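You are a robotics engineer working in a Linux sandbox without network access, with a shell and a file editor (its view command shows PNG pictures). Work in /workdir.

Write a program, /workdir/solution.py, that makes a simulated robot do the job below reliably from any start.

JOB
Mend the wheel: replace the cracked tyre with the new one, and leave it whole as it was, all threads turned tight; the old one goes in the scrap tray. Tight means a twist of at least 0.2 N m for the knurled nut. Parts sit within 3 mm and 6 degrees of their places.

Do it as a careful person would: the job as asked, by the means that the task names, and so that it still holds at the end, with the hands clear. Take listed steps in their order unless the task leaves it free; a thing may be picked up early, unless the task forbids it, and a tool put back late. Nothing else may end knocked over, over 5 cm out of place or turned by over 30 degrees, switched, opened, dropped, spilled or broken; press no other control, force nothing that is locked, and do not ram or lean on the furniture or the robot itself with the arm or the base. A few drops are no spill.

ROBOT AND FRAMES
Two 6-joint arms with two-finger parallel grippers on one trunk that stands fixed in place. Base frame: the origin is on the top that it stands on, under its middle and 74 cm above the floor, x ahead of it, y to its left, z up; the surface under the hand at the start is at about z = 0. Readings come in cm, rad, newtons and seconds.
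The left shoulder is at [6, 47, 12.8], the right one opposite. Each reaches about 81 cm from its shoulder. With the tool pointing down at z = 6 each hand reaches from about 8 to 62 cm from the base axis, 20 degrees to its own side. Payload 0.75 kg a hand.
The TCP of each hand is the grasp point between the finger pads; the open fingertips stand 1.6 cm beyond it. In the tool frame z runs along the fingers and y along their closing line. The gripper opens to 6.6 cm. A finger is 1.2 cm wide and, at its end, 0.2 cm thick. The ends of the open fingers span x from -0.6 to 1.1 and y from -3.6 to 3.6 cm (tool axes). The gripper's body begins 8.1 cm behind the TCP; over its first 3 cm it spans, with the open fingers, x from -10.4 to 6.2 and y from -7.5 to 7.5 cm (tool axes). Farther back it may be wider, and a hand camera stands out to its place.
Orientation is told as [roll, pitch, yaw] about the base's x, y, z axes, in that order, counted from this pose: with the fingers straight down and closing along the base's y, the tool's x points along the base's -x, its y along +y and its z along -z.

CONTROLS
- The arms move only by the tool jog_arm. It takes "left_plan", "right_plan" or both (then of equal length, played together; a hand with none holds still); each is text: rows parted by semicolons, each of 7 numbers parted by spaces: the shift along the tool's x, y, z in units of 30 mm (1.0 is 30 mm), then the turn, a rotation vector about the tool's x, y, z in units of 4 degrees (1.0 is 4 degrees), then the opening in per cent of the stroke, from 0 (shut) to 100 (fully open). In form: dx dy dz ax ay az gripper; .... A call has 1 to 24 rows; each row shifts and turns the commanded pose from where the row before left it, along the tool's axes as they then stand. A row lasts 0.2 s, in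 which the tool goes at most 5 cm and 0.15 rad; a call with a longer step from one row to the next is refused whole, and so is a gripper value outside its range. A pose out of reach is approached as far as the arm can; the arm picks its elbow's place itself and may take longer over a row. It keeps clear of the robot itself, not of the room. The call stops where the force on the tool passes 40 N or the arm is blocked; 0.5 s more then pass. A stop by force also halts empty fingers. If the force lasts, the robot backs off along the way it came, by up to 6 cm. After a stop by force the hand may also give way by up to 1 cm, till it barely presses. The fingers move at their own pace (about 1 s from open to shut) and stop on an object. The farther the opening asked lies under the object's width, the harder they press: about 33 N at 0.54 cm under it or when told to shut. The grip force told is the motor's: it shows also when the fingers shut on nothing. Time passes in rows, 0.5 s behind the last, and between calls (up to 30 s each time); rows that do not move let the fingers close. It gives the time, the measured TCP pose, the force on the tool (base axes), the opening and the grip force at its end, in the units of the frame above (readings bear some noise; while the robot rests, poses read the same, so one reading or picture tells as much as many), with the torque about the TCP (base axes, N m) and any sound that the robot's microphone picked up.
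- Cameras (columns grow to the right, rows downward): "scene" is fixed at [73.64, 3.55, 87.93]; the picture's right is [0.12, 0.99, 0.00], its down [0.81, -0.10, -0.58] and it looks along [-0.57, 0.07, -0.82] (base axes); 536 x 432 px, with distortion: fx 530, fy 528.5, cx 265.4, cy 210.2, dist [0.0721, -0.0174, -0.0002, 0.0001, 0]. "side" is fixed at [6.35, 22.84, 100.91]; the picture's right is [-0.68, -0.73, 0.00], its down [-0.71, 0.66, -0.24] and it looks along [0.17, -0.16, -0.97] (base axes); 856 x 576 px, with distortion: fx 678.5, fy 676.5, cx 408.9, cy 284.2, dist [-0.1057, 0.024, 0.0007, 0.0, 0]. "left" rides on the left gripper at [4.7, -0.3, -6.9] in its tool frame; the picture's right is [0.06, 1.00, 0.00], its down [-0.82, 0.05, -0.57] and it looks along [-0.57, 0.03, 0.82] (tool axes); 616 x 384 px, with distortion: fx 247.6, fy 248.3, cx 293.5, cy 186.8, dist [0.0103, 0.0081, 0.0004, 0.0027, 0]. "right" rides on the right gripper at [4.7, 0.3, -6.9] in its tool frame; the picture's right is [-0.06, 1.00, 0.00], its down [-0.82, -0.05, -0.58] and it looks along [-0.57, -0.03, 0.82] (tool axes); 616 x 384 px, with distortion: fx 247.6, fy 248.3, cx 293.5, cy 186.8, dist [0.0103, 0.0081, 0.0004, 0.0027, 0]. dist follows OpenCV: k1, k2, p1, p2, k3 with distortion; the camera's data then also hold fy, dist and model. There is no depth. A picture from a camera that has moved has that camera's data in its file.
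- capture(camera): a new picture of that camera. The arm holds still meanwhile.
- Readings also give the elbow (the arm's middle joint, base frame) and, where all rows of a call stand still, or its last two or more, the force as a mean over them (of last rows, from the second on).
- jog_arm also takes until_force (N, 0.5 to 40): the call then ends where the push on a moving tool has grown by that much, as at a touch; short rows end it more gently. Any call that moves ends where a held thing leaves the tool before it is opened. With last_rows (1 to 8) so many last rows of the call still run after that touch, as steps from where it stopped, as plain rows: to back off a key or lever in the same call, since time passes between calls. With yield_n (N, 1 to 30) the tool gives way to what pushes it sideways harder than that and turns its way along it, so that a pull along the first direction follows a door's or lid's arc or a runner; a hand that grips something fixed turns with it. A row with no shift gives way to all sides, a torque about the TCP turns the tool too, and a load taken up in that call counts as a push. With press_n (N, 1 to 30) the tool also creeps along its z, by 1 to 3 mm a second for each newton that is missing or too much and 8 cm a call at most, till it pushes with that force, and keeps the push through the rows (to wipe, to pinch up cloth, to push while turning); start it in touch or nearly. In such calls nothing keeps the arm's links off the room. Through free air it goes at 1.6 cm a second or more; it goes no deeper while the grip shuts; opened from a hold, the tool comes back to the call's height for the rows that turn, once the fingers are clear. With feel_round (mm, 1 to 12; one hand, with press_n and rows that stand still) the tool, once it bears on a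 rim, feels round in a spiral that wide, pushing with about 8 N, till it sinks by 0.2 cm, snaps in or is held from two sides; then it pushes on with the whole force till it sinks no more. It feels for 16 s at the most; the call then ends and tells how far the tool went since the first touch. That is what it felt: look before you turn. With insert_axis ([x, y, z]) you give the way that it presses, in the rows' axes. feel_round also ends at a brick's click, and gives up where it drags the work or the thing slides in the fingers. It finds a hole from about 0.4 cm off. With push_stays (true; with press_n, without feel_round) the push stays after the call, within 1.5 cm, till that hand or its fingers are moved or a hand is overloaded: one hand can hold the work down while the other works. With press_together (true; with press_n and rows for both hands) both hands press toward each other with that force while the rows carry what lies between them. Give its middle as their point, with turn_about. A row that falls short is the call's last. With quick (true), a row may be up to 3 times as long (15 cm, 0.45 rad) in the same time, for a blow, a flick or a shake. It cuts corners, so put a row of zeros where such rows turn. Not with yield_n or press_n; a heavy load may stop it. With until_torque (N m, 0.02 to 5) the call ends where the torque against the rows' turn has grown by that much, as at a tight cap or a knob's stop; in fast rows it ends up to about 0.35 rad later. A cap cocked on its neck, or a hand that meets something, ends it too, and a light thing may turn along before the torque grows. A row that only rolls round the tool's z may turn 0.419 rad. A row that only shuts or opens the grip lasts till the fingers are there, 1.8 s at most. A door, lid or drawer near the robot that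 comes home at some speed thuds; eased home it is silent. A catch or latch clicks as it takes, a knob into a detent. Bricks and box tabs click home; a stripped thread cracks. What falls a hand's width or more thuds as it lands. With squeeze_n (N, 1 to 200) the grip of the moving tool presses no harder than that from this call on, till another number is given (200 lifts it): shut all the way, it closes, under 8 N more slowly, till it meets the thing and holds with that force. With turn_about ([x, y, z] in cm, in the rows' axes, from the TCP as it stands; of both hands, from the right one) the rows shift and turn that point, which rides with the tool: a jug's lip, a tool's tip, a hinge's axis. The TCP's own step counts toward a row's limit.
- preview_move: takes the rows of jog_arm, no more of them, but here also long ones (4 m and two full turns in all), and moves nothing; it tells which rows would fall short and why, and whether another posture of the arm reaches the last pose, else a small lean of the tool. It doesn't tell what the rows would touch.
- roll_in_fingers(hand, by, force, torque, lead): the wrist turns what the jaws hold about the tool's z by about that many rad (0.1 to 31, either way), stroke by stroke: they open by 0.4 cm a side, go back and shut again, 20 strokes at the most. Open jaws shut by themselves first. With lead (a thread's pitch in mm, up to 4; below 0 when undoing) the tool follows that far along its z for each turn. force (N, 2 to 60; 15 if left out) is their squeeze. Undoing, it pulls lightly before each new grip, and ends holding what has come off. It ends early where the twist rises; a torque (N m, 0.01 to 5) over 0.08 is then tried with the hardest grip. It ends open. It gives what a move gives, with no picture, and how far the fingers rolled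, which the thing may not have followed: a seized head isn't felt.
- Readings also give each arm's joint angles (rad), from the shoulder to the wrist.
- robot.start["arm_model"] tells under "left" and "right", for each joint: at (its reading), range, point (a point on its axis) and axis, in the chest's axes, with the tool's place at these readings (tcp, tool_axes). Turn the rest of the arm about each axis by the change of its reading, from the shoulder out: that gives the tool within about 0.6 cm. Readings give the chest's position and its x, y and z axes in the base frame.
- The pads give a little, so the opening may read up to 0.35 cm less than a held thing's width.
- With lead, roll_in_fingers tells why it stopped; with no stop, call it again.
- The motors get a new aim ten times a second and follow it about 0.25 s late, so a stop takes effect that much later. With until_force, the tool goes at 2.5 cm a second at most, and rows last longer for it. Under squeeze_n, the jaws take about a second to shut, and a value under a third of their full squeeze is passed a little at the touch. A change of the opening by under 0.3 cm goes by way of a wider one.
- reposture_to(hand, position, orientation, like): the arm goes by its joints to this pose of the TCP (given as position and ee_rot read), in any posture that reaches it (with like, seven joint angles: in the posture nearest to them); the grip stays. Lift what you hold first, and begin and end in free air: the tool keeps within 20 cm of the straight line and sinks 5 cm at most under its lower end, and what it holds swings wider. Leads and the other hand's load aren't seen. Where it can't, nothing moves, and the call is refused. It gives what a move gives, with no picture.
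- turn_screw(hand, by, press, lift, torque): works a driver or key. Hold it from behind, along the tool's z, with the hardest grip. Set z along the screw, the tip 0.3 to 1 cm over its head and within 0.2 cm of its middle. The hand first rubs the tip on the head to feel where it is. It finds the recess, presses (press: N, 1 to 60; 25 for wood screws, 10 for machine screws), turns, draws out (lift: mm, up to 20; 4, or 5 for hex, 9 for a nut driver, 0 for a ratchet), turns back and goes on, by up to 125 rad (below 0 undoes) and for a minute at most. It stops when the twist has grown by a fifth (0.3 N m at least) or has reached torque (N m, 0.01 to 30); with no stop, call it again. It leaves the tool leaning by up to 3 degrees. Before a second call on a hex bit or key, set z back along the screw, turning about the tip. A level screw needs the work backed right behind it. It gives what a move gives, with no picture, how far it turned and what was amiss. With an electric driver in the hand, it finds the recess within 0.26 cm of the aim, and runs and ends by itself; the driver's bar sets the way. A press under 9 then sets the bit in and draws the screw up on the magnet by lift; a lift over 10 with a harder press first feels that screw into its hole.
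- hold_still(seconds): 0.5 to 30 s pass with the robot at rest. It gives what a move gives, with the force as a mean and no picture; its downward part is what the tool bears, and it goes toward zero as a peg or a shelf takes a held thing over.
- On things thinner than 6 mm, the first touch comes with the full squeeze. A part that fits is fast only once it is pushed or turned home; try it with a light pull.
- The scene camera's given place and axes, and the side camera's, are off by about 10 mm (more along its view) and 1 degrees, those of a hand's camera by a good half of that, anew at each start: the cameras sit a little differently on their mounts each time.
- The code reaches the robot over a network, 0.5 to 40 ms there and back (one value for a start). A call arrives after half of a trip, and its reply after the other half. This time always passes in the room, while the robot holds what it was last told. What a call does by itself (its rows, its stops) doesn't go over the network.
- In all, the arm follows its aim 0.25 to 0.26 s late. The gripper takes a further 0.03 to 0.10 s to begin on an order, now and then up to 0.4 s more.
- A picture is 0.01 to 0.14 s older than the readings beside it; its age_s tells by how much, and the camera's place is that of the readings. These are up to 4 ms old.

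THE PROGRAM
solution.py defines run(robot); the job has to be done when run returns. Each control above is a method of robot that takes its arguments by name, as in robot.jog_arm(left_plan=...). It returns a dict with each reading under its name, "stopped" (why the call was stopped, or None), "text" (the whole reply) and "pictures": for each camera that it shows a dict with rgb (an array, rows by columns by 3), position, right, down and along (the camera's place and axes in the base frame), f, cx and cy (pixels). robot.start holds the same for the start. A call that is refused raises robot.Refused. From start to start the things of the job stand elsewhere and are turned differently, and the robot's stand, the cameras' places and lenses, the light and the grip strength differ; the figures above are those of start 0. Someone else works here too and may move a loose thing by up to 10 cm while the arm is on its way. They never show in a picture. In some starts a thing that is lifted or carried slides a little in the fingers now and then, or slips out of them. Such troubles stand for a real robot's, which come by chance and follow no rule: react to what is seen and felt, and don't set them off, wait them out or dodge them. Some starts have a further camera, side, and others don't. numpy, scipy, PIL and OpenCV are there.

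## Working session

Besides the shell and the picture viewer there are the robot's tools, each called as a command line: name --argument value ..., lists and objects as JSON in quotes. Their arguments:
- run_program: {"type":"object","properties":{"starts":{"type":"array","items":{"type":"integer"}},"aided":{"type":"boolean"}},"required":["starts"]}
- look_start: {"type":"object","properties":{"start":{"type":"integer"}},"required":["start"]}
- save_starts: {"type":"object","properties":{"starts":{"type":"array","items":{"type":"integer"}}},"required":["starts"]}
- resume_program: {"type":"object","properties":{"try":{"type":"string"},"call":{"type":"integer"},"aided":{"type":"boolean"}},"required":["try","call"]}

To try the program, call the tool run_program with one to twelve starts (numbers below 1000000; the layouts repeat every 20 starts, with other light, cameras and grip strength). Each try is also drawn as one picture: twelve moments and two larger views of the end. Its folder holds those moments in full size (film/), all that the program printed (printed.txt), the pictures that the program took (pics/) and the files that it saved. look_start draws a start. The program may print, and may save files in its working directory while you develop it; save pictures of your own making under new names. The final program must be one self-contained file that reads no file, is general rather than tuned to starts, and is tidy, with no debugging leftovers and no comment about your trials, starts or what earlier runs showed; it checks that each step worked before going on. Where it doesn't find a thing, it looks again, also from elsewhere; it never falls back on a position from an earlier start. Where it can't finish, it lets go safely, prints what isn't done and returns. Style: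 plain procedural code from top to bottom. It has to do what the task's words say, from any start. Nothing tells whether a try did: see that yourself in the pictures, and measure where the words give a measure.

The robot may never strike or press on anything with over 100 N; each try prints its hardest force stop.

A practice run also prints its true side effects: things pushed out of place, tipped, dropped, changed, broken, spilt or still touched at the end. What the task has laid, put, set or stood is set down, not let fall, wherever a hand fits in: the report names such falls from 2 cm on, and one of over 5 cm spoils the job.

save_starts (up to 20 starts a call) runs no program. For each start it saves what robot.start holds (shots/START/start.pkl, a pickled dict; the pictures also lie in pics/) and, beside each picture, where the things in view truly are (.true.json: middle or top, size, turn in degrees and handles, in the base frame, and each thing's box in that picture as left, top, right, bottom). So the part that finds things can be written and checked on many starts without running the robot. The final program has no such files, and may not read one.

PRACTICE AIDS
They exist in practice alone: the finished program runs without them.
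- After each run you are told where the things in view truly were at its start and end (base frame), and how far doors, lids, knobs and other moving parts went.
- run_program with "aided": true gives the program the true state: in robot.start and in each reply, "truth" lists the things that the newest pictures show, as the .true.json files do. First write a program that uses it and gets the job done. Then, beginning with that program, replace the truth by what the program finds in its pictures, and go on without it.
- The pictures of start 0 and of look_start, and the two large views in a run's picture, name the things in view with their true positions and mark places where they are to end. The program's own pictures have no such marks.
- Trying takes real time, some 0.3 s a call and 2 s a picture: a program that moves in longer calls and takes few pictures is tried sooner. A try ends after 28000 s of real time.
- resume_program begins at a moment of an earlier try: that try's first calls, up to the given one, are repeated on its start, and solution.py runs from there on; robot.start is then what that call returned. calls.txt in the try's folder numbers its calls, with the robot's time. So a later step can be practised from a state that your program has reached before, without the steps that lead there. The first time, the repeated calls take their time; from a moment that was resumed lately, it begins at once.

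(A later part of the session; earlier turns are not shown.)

```bash
cd /workdir && cat src/i_room.py src/j_look.py src/dbg.py
```

```text
# ---------------------------------------------------------------- room on the table

MAP_CENTRE, MAP_HALF = np.array([20.0, 0.0, 0.0]), 70
CELLS = grid(MAP_CENTRE, MAP_HALF, 1.0)
# Corners of the gripper's body, and of one open finger counted from its pad, in the tool's axes.
BODY = np.array([[x, y, -8.1] for x, half in ((-10.4, 4), (-3, 7.5), (3, 7.5), (6.2, 4)) for y in (-half, 0, half)])
FINGER = np.array([[x, 0.2 + 0.44 * h, 1.6 - h] for h in (0, 1.5, 3, 5, 7) for x in (-0.2 - 0.3 * h, 0.9 + 0.2 * h)])
# The bulk of what stands fixed, like that of the parts.
STAND = np.vstack([[0, 0, 1, 9], [0, 0, TYRE_SEAT, 7], columns([[8, 0, 5], [10, 0, 5]], 1.3),
                   columns([stud * share + PLATE_SEAT * UP for stud in STUDS for share in (0.3, 0.6, 1, 1.3)], 0.8),
                   columns(STUDS + STUD_TOP * UP, STUD_RADIUS)])
TRAY_RIM = columns(np.vstack([e.points for e in tray_outline(np.zeros(3), None)])[::3], 0.7)
MAST, ARM_FOOT = np.array([[0, 0, 10, MAST_RADIUS], [0, 0, 100, 2.5]]), np.array([[0, 0, 20, 8]])


def map_table(job, pics):
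    """For each cell, how far it is to anything but bare table, and to anything that may be tall."""
    table = np.any([colour_at(pic, "table", CELLS)[0] > 0.5 for pic in pics], 0)
    table = cv2.medianBlur(table.astype("u1"), 3)
    low = table.copy()
    for pose, radius in ((job.wheel, 17), (job.tray, 17), (job.new_tyre.pose, 12)):
        low |= norm(CELLS - place_of(pose), axis=-1) < radius
    span = max(abs(foot_of(arm)[1]) for arm in job.arms.values()) + 4
    low |= (CELLS[..., 0] > -5) & (CELLS[..., 0] < job.wheel[0, 3]) & (np.abs(CELLS[..., 1]) < span)
    low &= norm(CELLS, axis=-1) > MAST_RADIUS
    job.free, job.headroom = (cv2.distanceTransform(mask, cv2.DIST_L2, 5) - 0.5 for mask in (table, low))


def on_map(distances, points):
    cells = np.atleast_2d(points)[..., 1::-1] - MAP_CENTRE[1::-1] + MAP_HALF
    return sample(distances, cells).reshape(np.shape(points)[:-1])


def on_table(part):
    return part.held is None and bool(part.pose[2, 3] < 2)


def room_for_hand(job, part, T):
    """The least distance between the open hand, at this pose, and what stands round the part."""
    things = [(job.wheel, STAND), (job.tray, TRAY_RIM), (np.eye(4), MAST)]
    things += [(flat(foot_of(arm)), ARM_FOOT) for arm in job.arms.values()]
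    things += [(other.pose, other.kind.body) for other in job.parts if other is not part]
    tops = np.vstack([apply(pose, body[:, :3]) + body[:, 3:] * np.sin(tilt_of(pose)) * UP for pose, body in things])
    radii = np.concatenate([body[:, 3] for _, body in things])
    finger = FINGER + [0, part.kind.opening / 2, 0]
    points = apply(T, np.vstack([BODY, finger, finger * [1, -1, 1]]))
    gaps = np.maximum(norm(points[:, None, :2] - tops[:, :2], axis=-1) - radii, points[:, 2:] - tops[:, 2])
    if points[:, 2].min() < 0.1:
        return -1.0
    return min(gaps.min(), apply(T, BODY)[:, 2].min() - 1.5)


def grip_pose(part, centre, yaw, side=1):
    return hand_pose(centre + turn(yaw * UP) @ (part.kind.grip * [1, side, 1]), yaw)


def ease(job, arm, part, T):
    """How easily the hand works at this pose; below zero it does not fit or reach."""
    poses = T, at_height(T, TRAVEL_HEIGHT)
    reach, bend = (min(spare(arm, pose) for pose in poses) for spare in (reach_to_spare, bend_to_spare))
    roll = abs(roll_of(arm, T)) + 0.7 * (np.pi - tilt_of(T))
    tips, wrist = on_map(job.headroom, apply(T, [[0, 0, 0], -WRIST * UP]))
    if min(reach + 2, bend, 2.8 - roll, wrist - min(tips - 1, WRIST_ROOM)) < 0:
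        return -1.0
    room = room_for_hand(job, part, T)
    if room < -0.2:
        return room
    return 7 + min(reach, 5) + 3 * min(room, 2) + 2 * min(on_map(job.headroom, apply(T, BODY)).min(), 3) - roll


def spot_scores(job, arm, part):
    """How good each cell is for laying a part down: on bare table, and with room and reach all round it."""
    wheel, radius = place_of(job.wheel), part.kind.radius
    out, off = norm(CELLS - foot_of(arm), axis=-1), norm(CELLS - wheel, axis=-1)
    gap = np.minimum(job.free, np.abs(apply(inv(job.tray), CELLS)).max(-1) - TRAY_HALF)
    for other in job.parts:
        for p in other.spots + [place_of(other.pose)] * on_table(other):
            gap = np.minimum(gap, norm(CELLS - p, axis=-1) - other.kind.radius)
    way = np.min([on_map(job.headroom, CELLS + (wheel - CELLS) * share) for share in np.linspace(0, 0.7, 12)], 0)
    spare = np.min([out - SHORTEST_REACH, 56 - out, job.headroom - 7, off - 10, 3 * (way - max(radius, 4))], 0)
    score = np.minimum(spare, 11) + 0.8 * np.minimum(gap - radius, 6) - 0.07 * off
    return np.where((gap - radius > 2) & (spare > 1), score, -np.inf)


def choose_spot(job, part, arms):
    """Gives the part the arm that is to lay it down, and a new place for it. False if there is none."""
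    options = []
    for arm in arms:
        spare = reach_to_spare(arm, hand_pose(place_of(part.home) + TRAVEL_HEIGHT * UP, 0))
        scores = spot_scores(job, arm, part) + min(spare, 5)
        if spare > -2 and np.isfinite(scores.max()):
            options.append((scores.max(), arm, CELLS[np.unravel_index(np.argmax(scores), scores.shape)]))
    if options:
        _, part.arm, spot = max(options, key=lambda option: option[0])
        part.spots.append(spot)
    return bool(options)


# ---------------------------------------------------------------- looking with the hands

def sight_wheel(job, arm, first=False):
    """Corrects the arm's model by where the plate and its nuts appear. Gives the picture, or None."""
    pic = picture(job, arm)
    for nut in job.nuts:
        if nut.held is not None:
            body = np.vstack([circle(z * UP, r, 16)[0] for z, r in ((0, COLLAR_RADIUS), (1.6, 1.35), (2.7, 1.35))])
            hide(pic, apply(inv(arm.mount) @ nut.held, body))
    outline = wheel_outline([k for k, nut in enumerate(job.nuts) if nut.fitted])
    if first:
        guesses = [flat(p, bearing(job.wheel[:3, 0]) + angle) @ shift(z=z)
                   for _, p in find_plates(pic, PLATE_SEAT, place_of(job.wheel), 10)[:1]
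                   for angle in (0, 0.08, -0.08) for z in (0, 0.7, -0.7)]
        fit = best_fit(pic, outline, guesses or [job.wheel], [1.5, 1.5, 1.5, 0.08, 0.08, 0.08], (12, 8, 5, 3, 2, 2))
    else:
        fit = best_fit(pic, outline, [job.wheel], [0.4, 0.4, 0.4, 0.02, 0.02, 0.02], (10, 6, 3, 2, 2))
    T = job.wheel @ inv(fit.pose) @ true_pose(arm)
    say('   wheel', fit.hits, '%.2f' % fit.share, dg(difference(T, true_pose(arm))))  #D
    if fit.share < 0.55 or fit.hits < 40:
        return None
    learn(arm, T, [0.05, 0.05, 0.05, 0.003, 0.003, 0.003])
    pic["pose"] = true_pose(arm) @ arm.mount
    return pic


def see_stud(job, nut, yaw):
    """Where the stud stands that the held nut is to go on. The nut is held aside so as not to hide it."""
    arm, place = nut.arm, place_of(nut.home)
    guesses = [shift(x, y) @ nut.home for x in (0, 0.15, -0.15) for y in (0, 0.15, -0.15)]
    for aside in (0.7, 1.3):
        move(job, arm, held_at(nut, place + aside * heading(yaw) + (STUD_TOP + 2.6) * UP, yaw) @ inv(nut.held))
        pic = sight_wheel(job, arm)
        if pic is not None:
            fit = best_fit(pic, stud_outline, guesses, [0.2, 0.2, 0.001, 0.001, 0.001, 0.001], (4, 3, 2, 2))
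            say('   stud', fit.hits, '%.2f' % fit.share, place_of(fit.pose) - place)  #D
            if fit.share > 0.55 and fit.hits > 15 and norm(place_of(fit.pose) - place) < 0.35:
                return place_of(fit.pose)
    return place


def middle_of(part, pose):
    return apply(pose, part.kind.skin).mean(0)


def fit_part(pic, part, guesses, spread, reaches=(10, 6, 3, 2, 2)):
    """The best fit of the part's outline; it counts for nothing if little of it shows, or in the wrong colour."""
    fit = best_fit(pic, part.kind.outline, guesses, spread, reaches)
    if part.kind is PLATE:
        guesses = [fit.pose, turned_to_studs(pic, fit.pose, PLATE_THICKNESS)]
        fit = best_fit(pic, plate_outline, guesses, spread, reaches[-4:])
    coloured, shown = colour_at(pic, part.kind.colour, apply(fit.pose, part.kind.skin))
    if fit.hits < 28 or coloured.sum() < 0.6 * shown.sum():
        fit.share = 0
    return fit


def see_near(pic, part, guess):
    """Takes the part's pose from the picture if it lies about at the guess."""
    tilting = 0.025 if part.kind is NUT or tilt_of(guess) < 0.06 else 0.07
    fit = fit_part(pic, part, [guess], [0.3, 0.3, 0.3, tilting, tilting, 0.1])
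    say('   see', part.name, fit.hits, '%.2f' % fit.share, fit.pose[:3, 3], 'tilt %.1f' % np.degrees(tilt_of(fit.pose)))  #D
    if fit.share > 0.55:
        part.pose = fit.pose
    return fit.share > 0.55


def fit_nut(pic, nut, p):
    """Fits a nut that shows over the point p of a level surface: on its foot, its head or its side."""
    eye, guesses = pic["pose"][:3, 3], []
    ray = p + KNURL_MIDDLE * UP - eye
    sides = [(tilt, yaw) for tilt in (1.26, np.pi / 2) for yaw in np.arange(10) * np.pi / 5]
    for tilt, yaw in [(0, 0), (np.pi, 0)] + sides:
        pose = flat(p + foot_height(NUT, tilt) * UP, yaw) @ frame(turn([0, tilt, 0]))
        middle = apply(pose, 1.9 * UP)
        guesses.append(shift(*eye + ray * (middle - eye)[2] / ray[2] - middle) @ pose)
    return fit_part(pic, nut, guesses, [0.4, 0.4, 0.2, 0.025, 0.025, 0.3], (8, 5, 3, 2, 2))


def fit_disc(pic, part, p):
    """Fits the plate or a tyre that shows about at p: flat on the table, or else at any height and tilt."""
    level = flat(p, bearing(part.pose[:3, 0]))
    fit = fit_part(pic, part, [level], [0.3, 0.3, 0.3, 0.025, 0.025, 0.1])
    if p[2] == 0 and fit.share > 0.75:
        return fit
    tilts = np.vstack([np.zeros(3), circle(np.zeros(3), 0.4, 6)[0], circle(np.zeros(3), 0.95, 8)[0]])
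    fits = [fit_part(pic, part, [frame(turn(tilt) @ level[:3, :3], p)], [2, 2, 2, 0.3, 0.3, 0.3],
                     (25, 15, 10, 6, 3, 2, 2)) for tilt in tilts]
    return max(fits, key=worth)


def candidates(job, pic, part, centre, within):
    """Fits of the part: where it was last known to be, then wherever the picture has something like it."""
    if norm(place_of(part.pose) - centre) < within:
        yield fit_part(pic, part, [part.pose], [0.5, 0.5, 0.5, 0.03, 0.03, 0.1])
    for level in (0, NUT_SEAT) if part.kind is NUT else (0, 3, 6, 9):
        for _, p in part.kind.find(pic, level, centre, within)[:6 if part.kind is NUT else 2]:
            if part.kind is not NUT and on_map(job.headroom, p) > 0:
                yield fit_disc(pic, part, p + level * UP)
            elif on_map(job.headroom, p) > 0 and (level == 0 or norm(p - place_of(job.wheel)) < 7):
                yield fit_nut(pic, part, p + level * UP)


def see_loose(job, pic, part, centre, within):
    """Looks for the part, however it lies on the table or on the wheel, within this distance of a place."""
    twins = [middle_of(other, other.pose) for other in job.parts if other is not part and other.kind is part.kind]
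    fits = []
    for fit in candidates(job, pic, part, centre, within):
        say('     cand', fit.hits, '%.2f' % fit.share, fit.pose[:3, 3], 'tilt %.1f' % np.degrees(tilt_of(fit.pose)))  #D
        if fit.share > 0.65 and all(norm(middle_of(part, fit.pose) - twin) > 2 for twin in twins):
            fits.append(fit)
            if fit.share > 0.82:
                break
    if fits:
        part.pose = max(fits, key=worth).pose
        best = max(fits, key=worth); say('   found', part.name, best.hits, '%.2f' % best.share, best.pose[:3, 3], 'tilt %.1f' % np.degrees(tilt_of(best.pose)))  #D
    return bool(fits)


def see_held(job, part):
    """Measures how the part lies in the fingers. False if it is not there."""
    arm = part.arm
    if abs(arm.gap - part.kind.width) > 0.5:
        say('   gap', arm.gap, true_things(job))  #D
        return False
    pic = picture(job, arm)
    pic["pose"] = arm.mount
    slides = [shift(z=0.6) @ frame(turn([0, angle, 0])) @ shift(z=z - 0.6)
              for z in (0, 0.4, 0.8, -0.4) for angle in (0, 0.15, -0.15, 0.35, -0.35)]
    for guesses in ([part.held], [slide @ part.held for slide in slides]):
        fit = best_fit(pic, part.kind.outline, guesses, [0.4, 0.4, 0.4, 0.12, 0.12, 0.1], (10, 6, 3, 2, 2))
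        say('   held', part.name, fit.hits, '%.2f' % fit.share, dg(difference(fit.pose, part.held)), 'tilt %.1f' % (180 - np.degrees(tilt_of(fit.pose))))  #D
        if fit.share > 0.6:
            break
    if fit.share > 0.45 and fit.hits > 20:
        part.held = fit.pose
    return True


def see_tray(job, arm):
    """Takes the tray's pose from a picture if that shows enough of its edges."""
    pic = picture(job, arm)
    grey = cv2.erode(colours(pic)["grey"].astype("u1"), np.ones((5, 5)))
    pic["hidden"] |= cv2.dilate(grey, np.ones((11, 11)))
    places = [place_of(job.tray)] + [p for _, p in find_trays(pic, place_of(job.tray), 14)[:1]]
    guesses = [flat(p, bearing(job.tray[:3, 0]) + angle) for p in places for angle in (0, 0.3, -0.3)]
    fit = best_fit(pic, tray_outline, guesses, [2, 2, 0.2, 0.01, 0.01, 0.3], (30, 20, 10, 5, 3, 2))
    say('   tray', fit.hits, '%.2f' % fit.share, dg(untwist(fit.pose)), np.sqrt(np.diag(inv(fit.info[:2, :2] + 1e-6 * np.eye(2)))))  #D
    if fit.share < 0.5 or np.linalg.eigvalsh(fit.info[:2, :2])[0] < 100:
        return False
    job.tray = flat(place_of(fit.pose), bearing(fit.pose[:3, 0]))
    return True


def viewpoints(job, arm, place):
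    """Poses of the hand from which its camera looks at a place on the table and all round it."""
    poses = []
    for back, roll in ((3, 0), (3, 1.3), (3, -1.3), (12, 0), (-6, 0), (10, 1.3), (10, -1.3), (3, 2.5), (3, -2.5)):
        yaw = outward(arm, place) + roll
        T = hand_pose(place - back * heading(yaw) + 20 * UP, yaw)
        if reach_to_spare(arm, T) > -3 and norm(place_of(T) - foot_of(arm)) > SHORTEST_REACH \
                and abs(roll_of(arm, T)) < 2.8 and norm(place_of(T)) > MAST_CLEARANCE \
                and on_map(job.headroom, T[:3, 3]) > 3:
            poses.append(T)
    return poses


def sweep(job, first, place):
    """Takes the hands to one viewpoint after another: round this place, then all over the table."""
    stops = [(first, place, 9), (next(arm for arm in job.arms.values() if arm is not first), place, 3)]
    others = [(arm, foot_of(arm) + out * heading(angle * arm.side), 2) for arm in job.arms.values()
              for out in (28, 48) for angle in (0.2, -0.3, -0.8, -1.3, -1.7)]
    for arm, place, count in stops + sorted(others, key=lambda stop: norm(stop[1] - place) + 30 * (stop[0] is not first)):
        for T in viewpoints(job, arm, place)[:count]:
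            rise(job, use(job, arm), TRAVEL_HEIGHT)
            arm.opening = 6.6
            travel(job, arm, T)
            yield arm, place


def search(job, part):
    """Finds a part that is not where it was thought to be."""
    say('   SEARCH', part.name, true_things(job))  #D
    for arm, place in sweep(job, part.arm, place_of(part.pose)):
        if see_loose(job, picture(job, arm), part, place, 30):
            part.fitted = seated(part, part.pose, part.home, 1.1)
            return
    raise Stuck(f"the {part.name} is nowhere to be seen")


def seated(part, pose, goal, high=0.55, aside=0.8):
    miss = pose[:3, 3] - goal[:3, 3]
    return bool(norm(miss[:2]) < aside and abs(miss[2]) < high and tilt_of(pose) * part.kind.radius < 0.55)


def check_place(job, part, goal, high=0.55, aside=0.8):
    """Takes the open hand up and makes sure that the part lies where it was put."""
    rise(job, part.arm, 15)
    if not see_near(picture(job, part.arm), part, part.pose):
        search(job, part)
    if not seated(part, part.pose, goal, high, aside):
        say('   NOTE not in place', part.name, part.pose[:3, 3], goal[:3, 3])  #D
        raise Astray


def find_tray(job):
    if not any(see_tray(job, arm) for arm, _ in sweep(job, job.old_tyre.arm, place_of(job.tray))):
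        raise Stuck("the tray is not to be seen")


import pickle, os, sys, copy, time
np.set_printoptions(precision=2, suppress=True, linewidth=200)
_F = [None]
PICS = []
def say(*a):
    if _F[0] is None: _F[0] = open('dbg.txt', 'w')
    print(*a, file=_F[0], flush=True)
def dg(v): return np.r_[v[:3], np.degrees(v[3:])]
_N = [0]
KINDS = ('NUT', 'PLATE', 'NEW_TYRE', 'OLD_TYRE')
def DEBUG(job, control, a):
    _N[0] += 1
    if control == 'picture':
        pic = {k: v for k, v in a['pic'].items() if k not in ('layers', 'hidden', 'colours')}
        arm = a['arm']
        rec = dict(n=_N[0], pic=pic, tag=getattr(job, 'tag', ''))
        if arm is not None: rec.update(h=arm.name, q=arm.q, mount=arm.mount, true=true_pose(arm))
        os.makedirs('pk', exist_ok=True); pickle.dump(rec, open('pk/%04d.pkl' % _N[0], 'wb'))
        say('#%d picture' % _N[0], arm.name if arm else '')
        return
    r = job.reply
    h = a.get('hand') or ('left' if 'left_plan' in a else 'right' if 'right_plan' in a else getattr(job, 'lasth', 'left'))
    job.lasth = h
    arm = job.arms[h]; T = true_pose(arm)
    opts = {k: v for k, v in a.items() if not k.endswith('_plan') and k != 'hand'}
    extra = [l for l in r['text'].split('\n') if not l.startswith(('clock', 'left_', 'right_', 'chest', 'left joints', 'right joints'))]
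    say('#%d t=%.1f %s %s' % (_N[0], r['clock'], control[:4], h[0]), T[:3, 3], 'yaw %.1f' % np.degrees(bearing(-T[:3, 0])), 'lean', np.degrees(T[:2, 2]).round(1), 'F', arm.force, 'T', r[h + '_ft_torque'], 'gap', arm.gap, arm.grip_force, opts or '', ' | '.join(l for l in extra if not l.startswith(('stops so far', 'hardest press'))))
def save_state(job, name):
    job.calls = _N[0]
    d = {k: v for k, v in vars(job).items() if k not in ('robot', 'reply')}
    class P(pickle.Pickler):
        def persistent_id(self, o):
            for k in KINDS:
                if o is globals()[k]: return k
    with open(name + '.pkl', 'wb') as f: P(f).dump(d)
    say('STATE', name, 'after call', _N[0])
def load_state(robot, path):
    class U(pickle.Unpickler):
        def persistent_load(self, k): return globals()[k]
    job = SimpleNamespace(**U(open('/workdir/runs/' + path + '.pkl', 'rb')).load()); job.robot = robot
    _N[0] = job.calls
    for p in job.parts: p.grip_side = getattr(p, 'grip_side', 1)
    for a in job.arms.values(): a.lag = getattr(a, 'lag', np.zeros(6))
    call(job, 'hold_still', seconds=0.5)
    for a in job.arms.values(): a.aim = getattr(a, 'aim', a.q)
    return job
def true_things(job, name=None):
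    if not job.robot.start.get('truth'): return ''
    t = job.robot.capture(camera='scene').get('truth') or []; _N[0] += 1
    return [(x['name'][:9], x.get('centre'), x.get('yaw'), x.get('tilt')) for x in t if 'centre' in x and (name is None or name in x['name'])]
RESUME = None
def checkpoint(job, name): save_state(job, name)
def MOVES(*a):
    with open('moves.pkl', 'ab') as f: pickle.dump(a, f)
```

```bash
cd /workdir && cat src/k_handle.py; cat exp/cfg.py exp/slip.py
```

```text
# ---------------------------------------------------------------- taking and setting down

def close_on(job, part):
    """Shuts the fingers on the part. False, with the fingers open again, if it is not between them."""
    arm = part.arm
    held = inv(true_pose(arm)) @ part.pose
    set_fingers(job, arm, 0, squeeze_n=200)
    part.held = held
    if not see_held(job, part):
        let_go(job, part)
    return part.held is not None


def let_go(job, part, opening=None):
    part.pose, part.held = held_pose(part), None
    open_fingers(job, part.arm, opening or part.kind.opening)


def held_pose(part):
    return true_pose(part.arm) @ part.held


def height_of(part):
    return held_pose(part)[2, 3]


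def keep_hold(job, part):
    if not see_held(job, part):
        raise Astray


def begin_anew(job, part):
    park(job, part)
    raise Astray


def keep_straight(job, part):
    if tilt_of(part.held) < np.pi - 0.25:
        say('   NOTE askew', part.name, 180 - np.degrees(tilt_of(part.held)))  #D
        begin_anew(job, part)


def pinch_pose(p, yaw, lean, floor):
    """A leaning hand that pinches the point p with its fingertips, and keeps them above the floor."""
    T = hand_pose(p, yaw, lean) @ shift(-0.3, 0, -0.9)
    return shift(z=max(0, floor - apply(T, FINGER)[:, 2].min())) @ T


def grips(part):
    """Poses of the hand that take the part as it lies, each with how much speaks against it."""
    kind, tilt, options = part.kind, tilt_of(part.pose), []
    turns, leans = np.radians(np.arange(0, 360, 15)), np.radians([20, 35, -20, -35, -45])
    lying = frame(aligning(UP, part.pose[:3, 2]), part.pose[:3, 3])
    for angle in turns if tilt < (1 if kind is NUT else 1.5) else []:
        yaw = bearing(part.pose[:3, 0]) + part.grip_yaw + angle
        for side in (1, -1) if kind.grip[1] else (1,):
            against = 2 * abs(wrapped(angle)) * (kind is PLATE) + 4 * (side != part.grip_side)
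            options.append((lying @ grip_pose(part, np.zeros(3), yaw, side), against))
            pinch = turn(yaw * UP) @ (kind.pinch * [1, side, 1])
            options += [(lying @ pinch_pose(pinch, yaw, lean, kind.grip[2] - 1.6), 10 + 15 * abs(lean))
                        for lean in leans if kind is not NUT]
    if kind is NUT:
        floor = part.pose[2, 3] - foot_height(NUT, tilt) + 0.3
        for yaw in bearing(part.pose[:3, 2]) + (turns[::12] if np.sin(tilt) > 0.5 else turns[::2]):
            poses = [pinch_pose(apply(part.pose, NUT.pinch), yaw, lean, floor) for lean in [0, *leans]]
            options += [(T, 3 + 25 * np.arccos(np.clip(-T[:3, 2] @ part.pose[:3, 2], -1, 1))) for T in poses]
    return options


def choose_grip(job, part, failed):
    """The best pose in which to take the part. If need be, it gives the part to the other arm."""
    options = [(ease(job, arm, part, T), against + 30 * (arm is not part.arm), arm, T)
               for T, against in grips(part) for arm in job.arms.values()]
    options = [(easy - against - 6 * sum(alike(T, other, 2, 0.3) for other in failed), arm, T)
               for easy, against, arm, T in options if easy >= 0]
    if not options:
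        raise Stuck(f"the {part.name} lies where no hand can take it")
    _, part.arm, T = max(options, key=lambda option: option[0])
    say('   grip', part.arm.name, T[:3, 3], 'yaw %.0f lean %.0f' % (np.degrees(yaw_of(T)), 180 - np.degrees(tilt_of(T))), '%.1f' % _)  #D
    return T


def try_to_take(job, part, failed):
    """One go at taking a loose part, looking at it again at each stage."""
    planned, expected = choose_grip(job, part, failed), part.pose
    arm = use(job, part.arm)
    rise(job, arm, TRAVEL_HEIGHT)
    arm.opening = part.kind.opening
    travel(job, arm, hand_pose(place_of(planned) + max(TRAVEL_HEIGHT, planned[2, 3] + 8) * UP, yaw_of(planned)))
    if not see_loose(job, picture(job, arm), part, place_of(part.pose), 12):
        return search(job, part)
    hand = choose_grip(job, part, failed)
    if part.arm is not arm or norm(place_of(part.pose) - place_of(expected)) > 3:
        return False
    grip = inv(part.pose) @ hand
    travel(job, arm, hand @ shift(z=-4))
    if not see_near(picture(job, arm), part, part.pose) or not alike(part.pose @ grip, hand, 2, 0.4):
        return False
    failed.append(hand)
    settle(job, arm, part.pose @ grip @ shift(z=-3.5), 0.3, 3)
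    move(job, arm, part.pose @ grip, 0.5, until_force=10)
    seen = see_near(picture(job, arm), part, part.pose)
    if not (seen or part.kind is NUT) or not alike(part.pose @ grip, true_pose(arm), 0.9, 0.2):
        return False
    settle(job, arm, part.pose @ grip, 0.1, 4)
    return close_on(job, part)


def held_at(part, p, yaw, tilt=0.0):
    """The pose of the held part at p, upright or tilted, when the hand is turned to this yaw."""
    swing = np.arctan2(part.held[0, 2], -part.held[2, 2])
    tilt = -np.copysign(tilt, swing)
    R = hand_pose(p, yaw, swing + tilt)[:3, :3] @ part.held[:3, :3]
    axis = np.cos(tilt) * UP + np.sin(tilt) * heading(yaw)
    return frame(aligning(R[:, 2], axis) @ R, p + foot_height(part.kind, tilt) * UP)


def easiest(job, part, p):
    """The pose at p in which the held part is best set down: upright, if the hand can lean that far."""
    for tilt in np.radians([0, 14, 72, 90, 105, 180] if part.kind is NUT else [0, 14]):
        poses = [held_at(part, p, yaw, tilt) for yaw in np.radians(np.arange(0, 360, 15))]
        eases = [ease(job, part.arm, part, pose @ inv(part.held)) for pose in poses]
        if max(eases) >= 0:
            return poses[np.argmax(eases)]
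    return None


def carry(job, part, goal):
    """Brings the held part to this pose, the higher the lower a slant makes it hang."""
    hang = part.kind.radius * max(abs(np.sin(tilt_of(pose))) for pose in (part.held, held_pose(part)))
    for _ in range(3):
        arrived = travel(job, part.arm, goal @ inv(part.held), TRAVEL_HEIGHT + hang)
        keep_hold(job, part)
        if arrived:
            return
    raise Stuck(f"something is in the way of the {part.name}")


def bear_down(job, part, goal, press):
    """Lowers the held part by short steps till it presses that hard. Tells how far over the goal it rests."""
    arm = part.arm
    for z in np.arange(height_of(part) - 0.3, goal[2, 3] - 0.9, -0.3):
        move(job, arm, at_height(goal, z) @ inv(part.held), touching=True)
        say('    down', turn(-outward(arm, goal[:3, 3]) * UP) @ (held_pose(part)[:3, 3] - goal[:3, 3]))  #D
        if arm.force[2] > press:
            break
    over = height_of(part) - goal[2, 3]
    move(job, arm, shift(z=-0.1) @ true_pose(arm), touching=True)
    return over


def line_up(job, part, goal, edge):
    """Lowers the held part to just over an edge, in line with the goal. Gives the aim that this takes.

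    The joints' friction leads the hand aside on its way down, so it goes down anew, aiming off by as much.
    """
    arm, aim = part.arm, goal
    for _ in range(4):
        settle(job, arm, at_height(aim, edge + 1.0) @ inv(part.held), 0.1, 3)
        for z in edge + np.array([0.7, 0.4, 0.1]):
            if height_of(part) > edge + 0.3:
                move(job, arm, at_height(aim, z) @ inv(part.held), touching=True)
        miss = place_of(held_pose(part)) - place_of(goal)
        say('   LINE', part.name, turn(-outward(arm, goal[:3, 3]) * UP) @ miss, 'h %.2f' % (height_of(part) - edge))  #D
        if norm(miss) < 0.1:
            break
        aim = shift(*-0.4 * miss) @ aim
    return aim


def slip_on(job, part, find_goal, edge, press):
    """Lowers the held part past an edge into its place and lets go. If it keeps landing on the edge, it is set down."""
    arm = part.arm
    for attempt in range(9):
        goal = shift(*0.06 * np.sqrt(max(attempt - 1, 0)) * heading(2.4 * attempt)) @ find_goal()
        aim = line_up(job, part, goal, edge)
        above = true_pose(arm)[2, 3] + 1.2
        over = bear_down(job, part, aim, press)
        say('   OVER %.2f' % over, part.name, attempt)  #D
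        keep_hold(job, part)
        if over < 0.35 and seated(part, held_pose(part), goal):
            return let_go(job, part)
        rise(job, arm, above)
        keep_straight(job, part)
    begin_anew(job, part)


def park(job, part):
    """Sets the held part down on its spot on the table."""
    arm = part.arm
    for _ in range(4):
        goal = easiest(job, part, part.spots[-1]) if part.spots else None
        if goal is not None:
            carry(job, part, shift(z=4) @ goal)
            goal = held_at(part, part.spots[-1], yaw_of(true_pose(arm)), tilt_of(goal))
            move(job, arm, shift(z=1) @ goal @ inv(part.held))
            if bear_down(job, part, goal, 6) < 0.7:
                let_go(job, part)
                move(job, arm, true_pose(arm) @ shift(z=-4.5))
                if not see_near(picture(job, arm), part, part.pose):
                    search(job, part)
                return
        if not choose_spot(job, part, [arm]):
            break
    raise Stuck(f"there is no place for the {part.name}")
SEED, MOST = 'a', 6
RATE = {'nut': 0.012, 'plate': 0.035, 'new tyre': 0.05, 'cracked tyre': 0.05}
import random
_play = play
SL = SimpleNamespace(rng=None, count=0)
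def play(job, arm, rows, **options):
    if SL.rng is None: SL.rng = random.Random(str(job.robot.start['left_position']) + SEED)
    held = [p for p in job.parts if p.held is not None and p.arm is arm]
    if held and arm.opening == 0 and not options and len(rows) > 4 and SL.count < MOST and SL.rng.random() < RATE.get(held[0].name, 0) * (len(rows) - 3):
        SL.count += 1
        k = SL.rng.randrange(1, len(rows) - 2)
        rows = [r.copy() for r in rows[:k + 2]]
        for r in rows[k:]: r[6] = (held[0].kind.width + 1.5) / 6.6 * 100
        _play(job, arm, rows)
        reply = _play(job, arm, still_rows(arm))
        reply['stopped'] = 'test drop'
        say('   TESTDROP', held[0].name, held_pose(held[0])[:3, 3], [t for t in true_things(job) if t[0][:5] in {'nut': 'knurl', 'plate': 'clamp', 'new tyre': 'new t', 'cracked tyre': 'crack'}[held[0].name]])
        return reply
    return _play(job, arm, rows, **options)
```

```bash
cd /workdir && cat src/l_steps.py
```

```text
# ---------------------------------------------------------------- finding the way about

def make_part(name, kind, home):
    return SimpleNamespace(name=name, kind=kind, home=home, pose=home, fitted=True, held=None, arm=None,
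                           spots=[], grip_yaw=0.0, grip_side=1)


def scene_picture(job):
    pic = job.robot.capture(camera="scene")["pictures"]["scene"]
    DEBUG(job, "picture", dict(arm=None, pic=pic))  #D
    return dict(pic, pose=camera_pose(pic))


def look_for(job, pics, name, find):
    """The place, and the picture, of the best thing that find(picture) gives. The hands look too if need be."""
    lookouts = [(arm, inward) for inward in (1.0, 0.5, 1.5, 0.0) for arm in job.arms.values()]
    while True:
        found = [(score, p, pic) for pic in pics for score, p in find(pic)[:1] if score > 0.45]
        if found:
            return max(found, key=lambda item: item[0])[1:]
        if not lookouts:
            raise Stuck(f"the {name} is nowhere to be seen")
        say('   NOTE look again', name)  #D
        arm, inward = lookouts.pop(0)
        rest(job, use(job, arm), inward)
        pic = picture(job, arm)
        pics += [{"pose": camera_pose(pic), **pic}, scene_picture(job)]


def measure_mount(job, arm):
    """Measures the camera's place on the hand. Gives a picture with the fingers open."""
    for inward in (0.35, 0.9, 0.0):
        rest(job, arm, inward)
        pics = []
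        for opening in (2.6, 4.5, 6.6):
            set_fingers(job, arm, opening)
            pics.append(picture(job, arm))
        mount, share = fit_mount(pics, inv(arm.read) @ camera_pose(pics[-1]))
        say('mount', dg(untwist(mount)), share)  #D
        if share > 0.7:
            arm.mount = mount
            hide_fingers(pics[-1], mount)
            return pics[-1]
    raise Stuck(f"the {arm.name} camera does not show its fingers")


def get_to_know(job, arm):
    """Measures where the hand and its camera truly are, by the wheel. Gives the pictures taken."""
    pic, taken_at = measure_mount(job, use(job, arm)), arm.q
    wheel, views = place_of(job.wheel), []
    for back, z, roll in ((7, 18, 0), (4, 16, 0), (7, 19, 0.5), (6, 18, -0.5), (9, 21, 0)):
        yaw = outward(arm, wheel) + roll
        travel(job, arm, hand_pose(wheel - back * heading(yaw) + z * UP, yaw))
        views += filter(None, [sight_wheel(job, arm, first=not views)])
        if len(views) == 2:
            return views + [dict(pic, pose=true_pose(arm, taken_at) @ arm.mount)]
    raise Stuck(f"the {arm.name} hand does not see the wheel")


def survey(job):
    for arm in job.arms.values():
        rest(job, arm)
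    first = job.robot.start["pictures"]["scene"]
    pics = [dict(first, pose=camera_pose(first)), scene_picture(job)]
    wheel, pic = look_for(job, pics, "wheel", lambda pic: find_plates(pic, PLATE_SEAT, [25, 0], 25))
    guess = turned_to_studs(pic, flat(wheel), NUT_SEAT + 2)
    pose = best_fit(pic, wheel_outline([0, 1, 2]), [guess], [0.5, 0.5, 0.01, 0.001, 0.001, 0.1], (4, 3, 2, 2)).pose
    job.wheel = flat(place_of(pose), bearing(pose[:3, 0]))
    job.nuts = [make_part("nut", NUT, job.wheel @ shift(*stud + NUT_SEAT * UP)) for stud in STUDS]
    job.plate = make_part("plate", PLATE, job.wheel @ shift(z=PLATE_SEAT))
    job.old_tyre = make_part("cracked tyre", OLD_TYRE, job.wheel @ shift(z=TYRE_SEAT))
    job.new_tyre = make_part("new tyre", NEW_TYRE, job.old_tyre.home)
    job.parts = job.nuts + [job.plate, job.old_tyre, job.new_tyre]
    views = [pic for arm in job.arms.values() for pic in get_to_know(job, arm)]
    tyre = look_for(job, pics, "new tyre", lambda pic: find_new_tyres(pic, 0, wheel, 45))[0]
    tray = look_for(job, pics, "tray", lambda pic: find_trays(pic, wheel, 45))[0]
    job.new_tyre.pose, job.new_tyre.fitted, job.tray = flat(tyre), False, flat(tray, bearing(job.wheel[:3, 0]))
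    job.new_tyre.arm, job.old_tyre.arm = (min(job.arms.values(), key=lambda arm: norm(p - foot_of(arm)))
                                          for p in (tyre, tray))
    map_table(job, pics + views)
    for part in [job.plate] + job.nuts:
        if not choose_spot(job, part, job.arms.values()):
            raise Stuck(f"there is no place for the {part.name}")
        say('spot', part.name, part.arm.name, part.spots)  #D


# ---------------------------------------------------------------- the nuts

STROKE, TIGHT, TIGHT_ENOUGH = 2.75, 0.38, 0.28


def twist_felt(job, arm):
    return job.reply[arm.name + "_ft_torque"][2]


def regrip(job, nut, roll):
    """Takes the open fingers round the nut on its stud, to this roll of the wrist."""
    arm = nut.arm
    arm.opening = NUT.opening
    wind(job, arm, roll)
    settle(job, arm, grip_pose(nut, place_of(nut.home) + nut.pose[2, 3] * UP, yaw_of(true_pose(arm))), 0.15, 5)


def turn_nut(job, nut, roll, **options):
    """Shuts the fingers on the nut and turns it, to this roll of the wrist. Tells how many turns it went up."""
    arm = nut.arm
    arm.opening = 0
    turns = wind(job, arm, roll, **options) / (2 * np.pi)
    if abs(arm.gap - NUT.width) > 0.4:
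        raise Astray
    nut.pose = at_height(nut.pose, np.clip(nut.pose[2, 3] + turns * PITCH, NUT_SEAT, THREAD_TOP))
    return turns


def unscrew(job, nut, turns):
    for stroke in range(int(turns * 1.5) + 2):
        regrip(job, nut, -STROKE)
        turns -= turn_nut(job, nut, np.clip(2 * np.pi * turns - STROKE, 0, STROKE), squeeze_n=12 if stroke else 200)
        if turns < 0.03:
            return
    raise Stuck("a nut does not turn")


def take_nut_off(job, nut):
    arm = nut.arm
    travel(job, arm, grip_pose(nut, nut.home[:3, 3] + 3 * UP, outward(arm, nut.home[:3, 3])))
    sight_wheel(job, arm)
    for turns in (6.3, 2, 2, 3):
        unscrew(job, nut, turns)
        if close_on(job, nut):
            move(job, arm, shift(z=1.8) @ true_pose(arm), 0.4, until_force=12)
            keep_hold(job, nut)
            if height_of(nut) > STUD_TOP:
                return
            let_go(job, nut)
            nut.pose = at_height(nut.home, THREAD_TOP)
    raise Stuck("a nut does not come off")


def run_down(job, nut):
    """Turns the nut clockwise until it meets the plate. Tells the twist of free running, or None if it never does."""
    arm, turns, running = nut.arm, 0, []
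    for stroke in range(12):
        regrip(job, nut, STROKE)
        if stroke < 2:
            set_fingers(job, arm, 0, squeeze_n=15)
            move(job, arm, shift(z=-0.25) @ true_pose(arm), touching=True)
        turns -= turn_nut(job, nut, -STROKE, squeeze_n=15 if stroke < 2 else 200, until_torque=0.15)
        say('   turned %.2f' % turns, [t[1:] for t in true_things(job, 'nut') if t[1][2] > 5])  #D
        if job.reply["stopped"] and turns > 5:
            return np.median(running)
        running.append(twist_felt(job, arm))
    return None


def tighten(job, nut, running):
    """Turns the nut on in small steps, to well over the twist asked for. Tells the most that it bore."""
    arm, felt = nut.arm, []
    regrip(job, nut, 1.5)
    set_fingers(job, arm, 0, squeeze_n=200)
    while len(felt) < 40 and sum(twist > 0.2 for twist in felt) < 12 and max(felt, default=0) < TIGHT:
        turn_nut(job, nut, wrist_roll(arm) - (0.06 if felt and felt[-1] > 0.1 else 0.1))
        first = twist_felt(job, arm)
        if first - running > 0.25:
            call(job, "hold_still", seconds=0.5)
        felt.append((first + twist_felt(job, arm)) / 2 - running)
    say('   TIGHT', np.array(felt), running, [t[1:] for t in true_things(job, 'nut') if t[1][2] > 5])  #D
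    return max(felt)


def screw_nut_on(job, nut):
    arm, place = nut.arm, place_of(nut.home)
    yaw = outward(arm, place)
    keep_straight(job, nut)
    carry(job, nut, held_at(nut, place + (STUD_TOP + 2.8) * UP, yaw))
    checkpoint(job, 'nut_over%d' % sum(n.fitted for n in job.nuts))  #D
    slip_on(job, nut, lambda: held_at(nut, see_stud(job, nut, yaw) + THREAD_TOP * UP, yaw), STUD_TOP, 6.5)
    nut.pose = at_height(nut.home, THREAD_TOP)
    running = run_down(job, nut)
    if running is None or not any(tighten(job, nut, running) > TIGHT_ENOUGH for _ in range(3)):
        say('   NOTE not tight')  #D
        raise Astray
    open_fingers(job, arm, NUT.opening)
    check_place(job, nut, nut.home)


# ---------------------------------------------------------------- the plate

def lift_plate_off(job, plate):
    arm, centre, turned = plate.arm, plate.home[:3, 3], bearing(job.wheel[:3, 0])
    plate.grip_yaw = min(np.radians([60, 180, 300]), key=lambda a: abs(wrapped(a + turned - outward(arm, centre))))
    hand = grip_pose(plate, centre, turned + plate.grip_yaw)
    for _ in range(3):
        travel(job, arm, shift(z=3) @ hand)
        sight_wheel(job, arm)
        move(job, arm, hand, 0.5, until_force=10)
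        settle(job, arm, hand, 0.08, 5)
        plate.pose = plate.home
        if close_on(job, plate):
            move(job, arm, shift(z=3) @ true_pose(arm), 0.3, until_force=20)
            keep_hold(job, plate)
            if height_of(plate) > STUD_TOP:
                return
            bear_down(job, plate, plate.home, 10)
            let_go(job, plate)
    raise Stuck("the plate does not come off")


def put_plate_on(job, plate):
    keep_straight(job, plate)
    goal = next(pose for pose in (plate.home @ spin(angle) for angle in np.radians([0, 120, 240]))
                if abs(roll_of(plate.arm, pose @ inv(plate.held))) < 2.6)
    carry(job, plate, at_height(goal, STUD_TOP + 1.5))
    checkpoint(job, 'plate_over')  #D
    slip_on(job, plate, lambda: goal, STUD_TOP, 8)
    check_place(job, plate, goal)


# ---------------------------------------------------------------- the tyres

def hub_grips(job, tyre):
    """Yaws and sides, best first, at which the tyre's arm holds it on the hub with a finger between two spokes."""
    def comfort(grip):
        T = grip_pose(tyre, tyre.home[:3, 3], *grip)
        mast = norm(apply(T, BODY)[:, :2], axis=1).min() - MAST_RADIUS
        return min(reach_to_spare(tyre.arm, at_height(T, TRAVEL_HEIGHT)), 4) + min(mast, 4) - abs(roll_of(tyre.arm, T))
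    gaps = bearing(job.wheel[:3, 0]) + np.radians([60, 180, 300])
    return sorted(((gap - side * np.pi / 2, side) for gap in gaps for side in (1, -1)), key=comfort, reverse=True)


def draw_off(job, tyre):
    """Lifts the held tyre off the hub, giving way to the side whenever it begins to bind."""
    arm = tyre.arm
    goal, sag = true_pose(arm), 0.15 * heading(outward(arm, tyre.home[:3, 3]))
    sideways = np.cross(UP, place_of(tyre.home) - place_of(goal)) / tyre.kind.grip[1]
    for _ in range(12):
        move(job, arm, shift(*sag) @ at_height(goal, true_pose(arm)[2, 3] + 1.0), 0.3, until_force=15)
        sag = np.zeros(3)
        if abs(twist_felt(job, arm)) > 0.1:
            say('   NOTE binds', twist_felt(job, arm))  #D
            goal = shift(*0.08 * np.sign(twist_felt(job, arm)) * sideways) @ goal
            move(job, arm, at_height(goal, true_pose(arm)[2, 3] - 0.1))
        elif height_of(tyre) > PLATE_SEAT + 0.2:
            break
    keep_hold(job, tyre)
    return height_of(tyre) > PLATE_SEAT - 0.2


def pull_tyre_off(job, tyre):
    arm = tyre.arm
    for ahead in (0, 0.1, -0.1, 0.2, 0, 0.1):
        hand = grip_pose(tyre, tyre.home[:3, 3], *hub_grips(job, tyre)[0]) @ shift(x=-ahead)
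        travel(job, arm, shift(z=4) @ hand)
        settle(job, arm, shift(z=3.5) @ hand, 0.2, 3)
        move(job, arm, hand, 0.5, until_force=10)
        settle(job, arm, hand, 0.08, 6)
        tyre.pose = tyre.home
        if close_on(job, tyre):
            if draw_off(job, tyre):
                return
            say('   NOTE jam')  #D
            move(job, arm, hand, 0.3, until_force=15)
            let_go(job, tyre)
    raise Stuck(f"the {tyre.name} does not come off")


def put_in_tray(job, tyre):
    arm = tyre.arm
    keep_straight(job, tyre)
    for _ in range(4):
        place = place_of(job.tray)
        goal = easiest(job, tyre, place + TRAY_FLOOR * UP)
        if goal is None:
            raise Stuck("the tray is out of reach")
        carry(job, tyre, shift(z=TRAY_HEIGHT + 1) @ goal)
        see_tray(job, arm)
        if norm(place_of(job.tray) - place) < 1:
            goal = held_at(tyre, place_of(job.tray) + TRAY_FLOOR * UP, yaw_of(true_pose(arm)))
            settle(job, arm, shift(z=TRAY_HEIGHT + 0.5) @ goal @ inv(tyre.held), 0.3, 3)
            over = bear_down(job, tyre, goal, 7)
            keep_hold(job, tyre)
            if over < 0.8 and seated(tyre, held_pose(tyre), goal, 1):
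                let_go(job, tyre, 3.4)
                return check_place(job, tyre, goal, 1, 2)
            break
    say('   NOTE tray missed')  #D
    park(job, tyre)
    find_tray(job)
    raise Astray


def put_tyre_on(job, tyre):
    keep_straight(job, tyre)
    yaw = next(yaw for yaw, side in hub_grips(job, tyre) if side * tyre.held[1, 3] < 0)
    carry(job, tyre, held_at(tyre, place_of(job.wheel) + (STUD_TOP + 1) * UP, yaw))
    slip_on(job, tyre, lambda: held_at(tyre, tyre.home[:3, 3], yaw), PLATE_SEAT, 12)
    check_place(job, tyre, tyre.home)


# ---------------------------------------------------------------- the job

def take(job, part):
    """Takes the part from its place on the wheel, or from wherever else it lies."""
    failed = []
    for _ in range(12):
        if part.fitted:
            rise(job, use(job, part.arm), TRAVEL_HEIGHT)
            part.arm.opening = part.kind.opening
            take_off = take_nut_off if part.kind is NUT else lift_plate_off if part.kind is PLATE else pull_tyre_off
            take_off(job, part)
            part.fitted = False
            return
        if try_to_take(job, part, failed):
            return
    raise Stuck(f"the {part.name} could not be picked up")


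def bring(job, part, put):
    """Takes the part and puts it in its next place, and begins anew whenever it goes astray."""
    for _ in range(8):
        try:
            take(job, part)
            return put(job, part)
        except Astray:
            say('   ASTRAY', part.name, true_things(job))  #D
            if part.held is not None:
                let_go(job, part)
            open_fingers(job, part.arm, part.kind.opening)
            checkpoint(job, 'drop%d' % _N[0])  #D
            search(job, part)
    raise Stuck(f"the {part.name} keeps going astray")


def mount_part(job, part, put):
    bring(job, part, put)
    part.pose, part.fitted = part.home, True


def take_nuts_off(job):
    for nut in sorted(job.nuts, key=lambda nut: nut.arm is job.plate.arm):
        if nut.fitted:  #D
         bring(job, nut, park)
        checkpoint(job, 'off%d' % sum(not n.fitted for n in job.nuts))  #D


def take_plate_off(job):
    bring(job, job.plate, park)


def scrap_old_tyre(job):
    find_tray(job)
    bring(job, job.old_tyre, put_in_tray)


def fit_new_tyre(job):
    job.new_tyre.grip_side = hub_grips(job, job.new_tyre)[0][1]
    mount_part(job, job.new_tyre, put_tyre_on)


def fit_plate(job):
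    mount_part(job, job.plate, put_plate_on)


def fit_nuts(job):
    for nut in sorted(job.nuts, key=lambda nut: nut.arm is not job.plate.arm):
        if not nut.fitted:  #D
         mount_part(job, nut, screw_nut_on)


def stand_down(job):
    """Sets down what is still held, opens the fingers and takes the hand away."""
    for part in job.parts:
        with suppress(Stuck, Astray, job.robot.Refused):
            if part.held is not None:
                park(job, part)
        with suppress(Stuck, Astray, job.robot.Refused):
            if part.held is not None:
                bear_down(job, part, at_height(held_pose(part), 0), 7)
        part.held = None
    if job.working is not None:
        with suppress(Stuck, job.robot.Refused):
            open_fingers(job, job.working, max(job.working.opening, job.working.gap + 1.6))
            rest(job, job.working)


STEPS = [("find the parts", survey), ("take the nuts off", take_nuts_off), ("take the plate off", take_plate_off),
         ("scrap the cracked tyre", scrap_old_tyre), ("fit the new tyre", fit_new_tyre),
         ("fit the plate", fit_plate), ("fit and tighten the nuts", fit_nuts)]


def run(robot):
    job = load_state(robot, RESUME[0]) if RESUME else None  #D
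    if not RESUME:  #D
     arms = {name: make_arm(robot.start, name) for name in ("left", "right")}
     job = SimpleNamespace(robot=robot, arms=arms, working=None, parts=[])
    for done, (name, step) in enumerate(STEPS):
        if RESUME and done < RESUME[1]: continue  #D
        try:
            say('=====', name)  #D
            step(job)
            checkpoint(job, 'step%d' % (done + 1))  #D
        except (Stuck, robot.Refused) as trouble:
            say('STUCK', trouble, true_things(job))  #D
            stand_down(job)
            print(f"Stopped: {trouble}. Not done: {', '.join(name for name, _ in STEPS[done:])}.")
            return
        except Exception:  #D
            import traceback; say(traceback.format_exc()); return  #D
    stand_down(job)
    print("The wheel is mended.")
```

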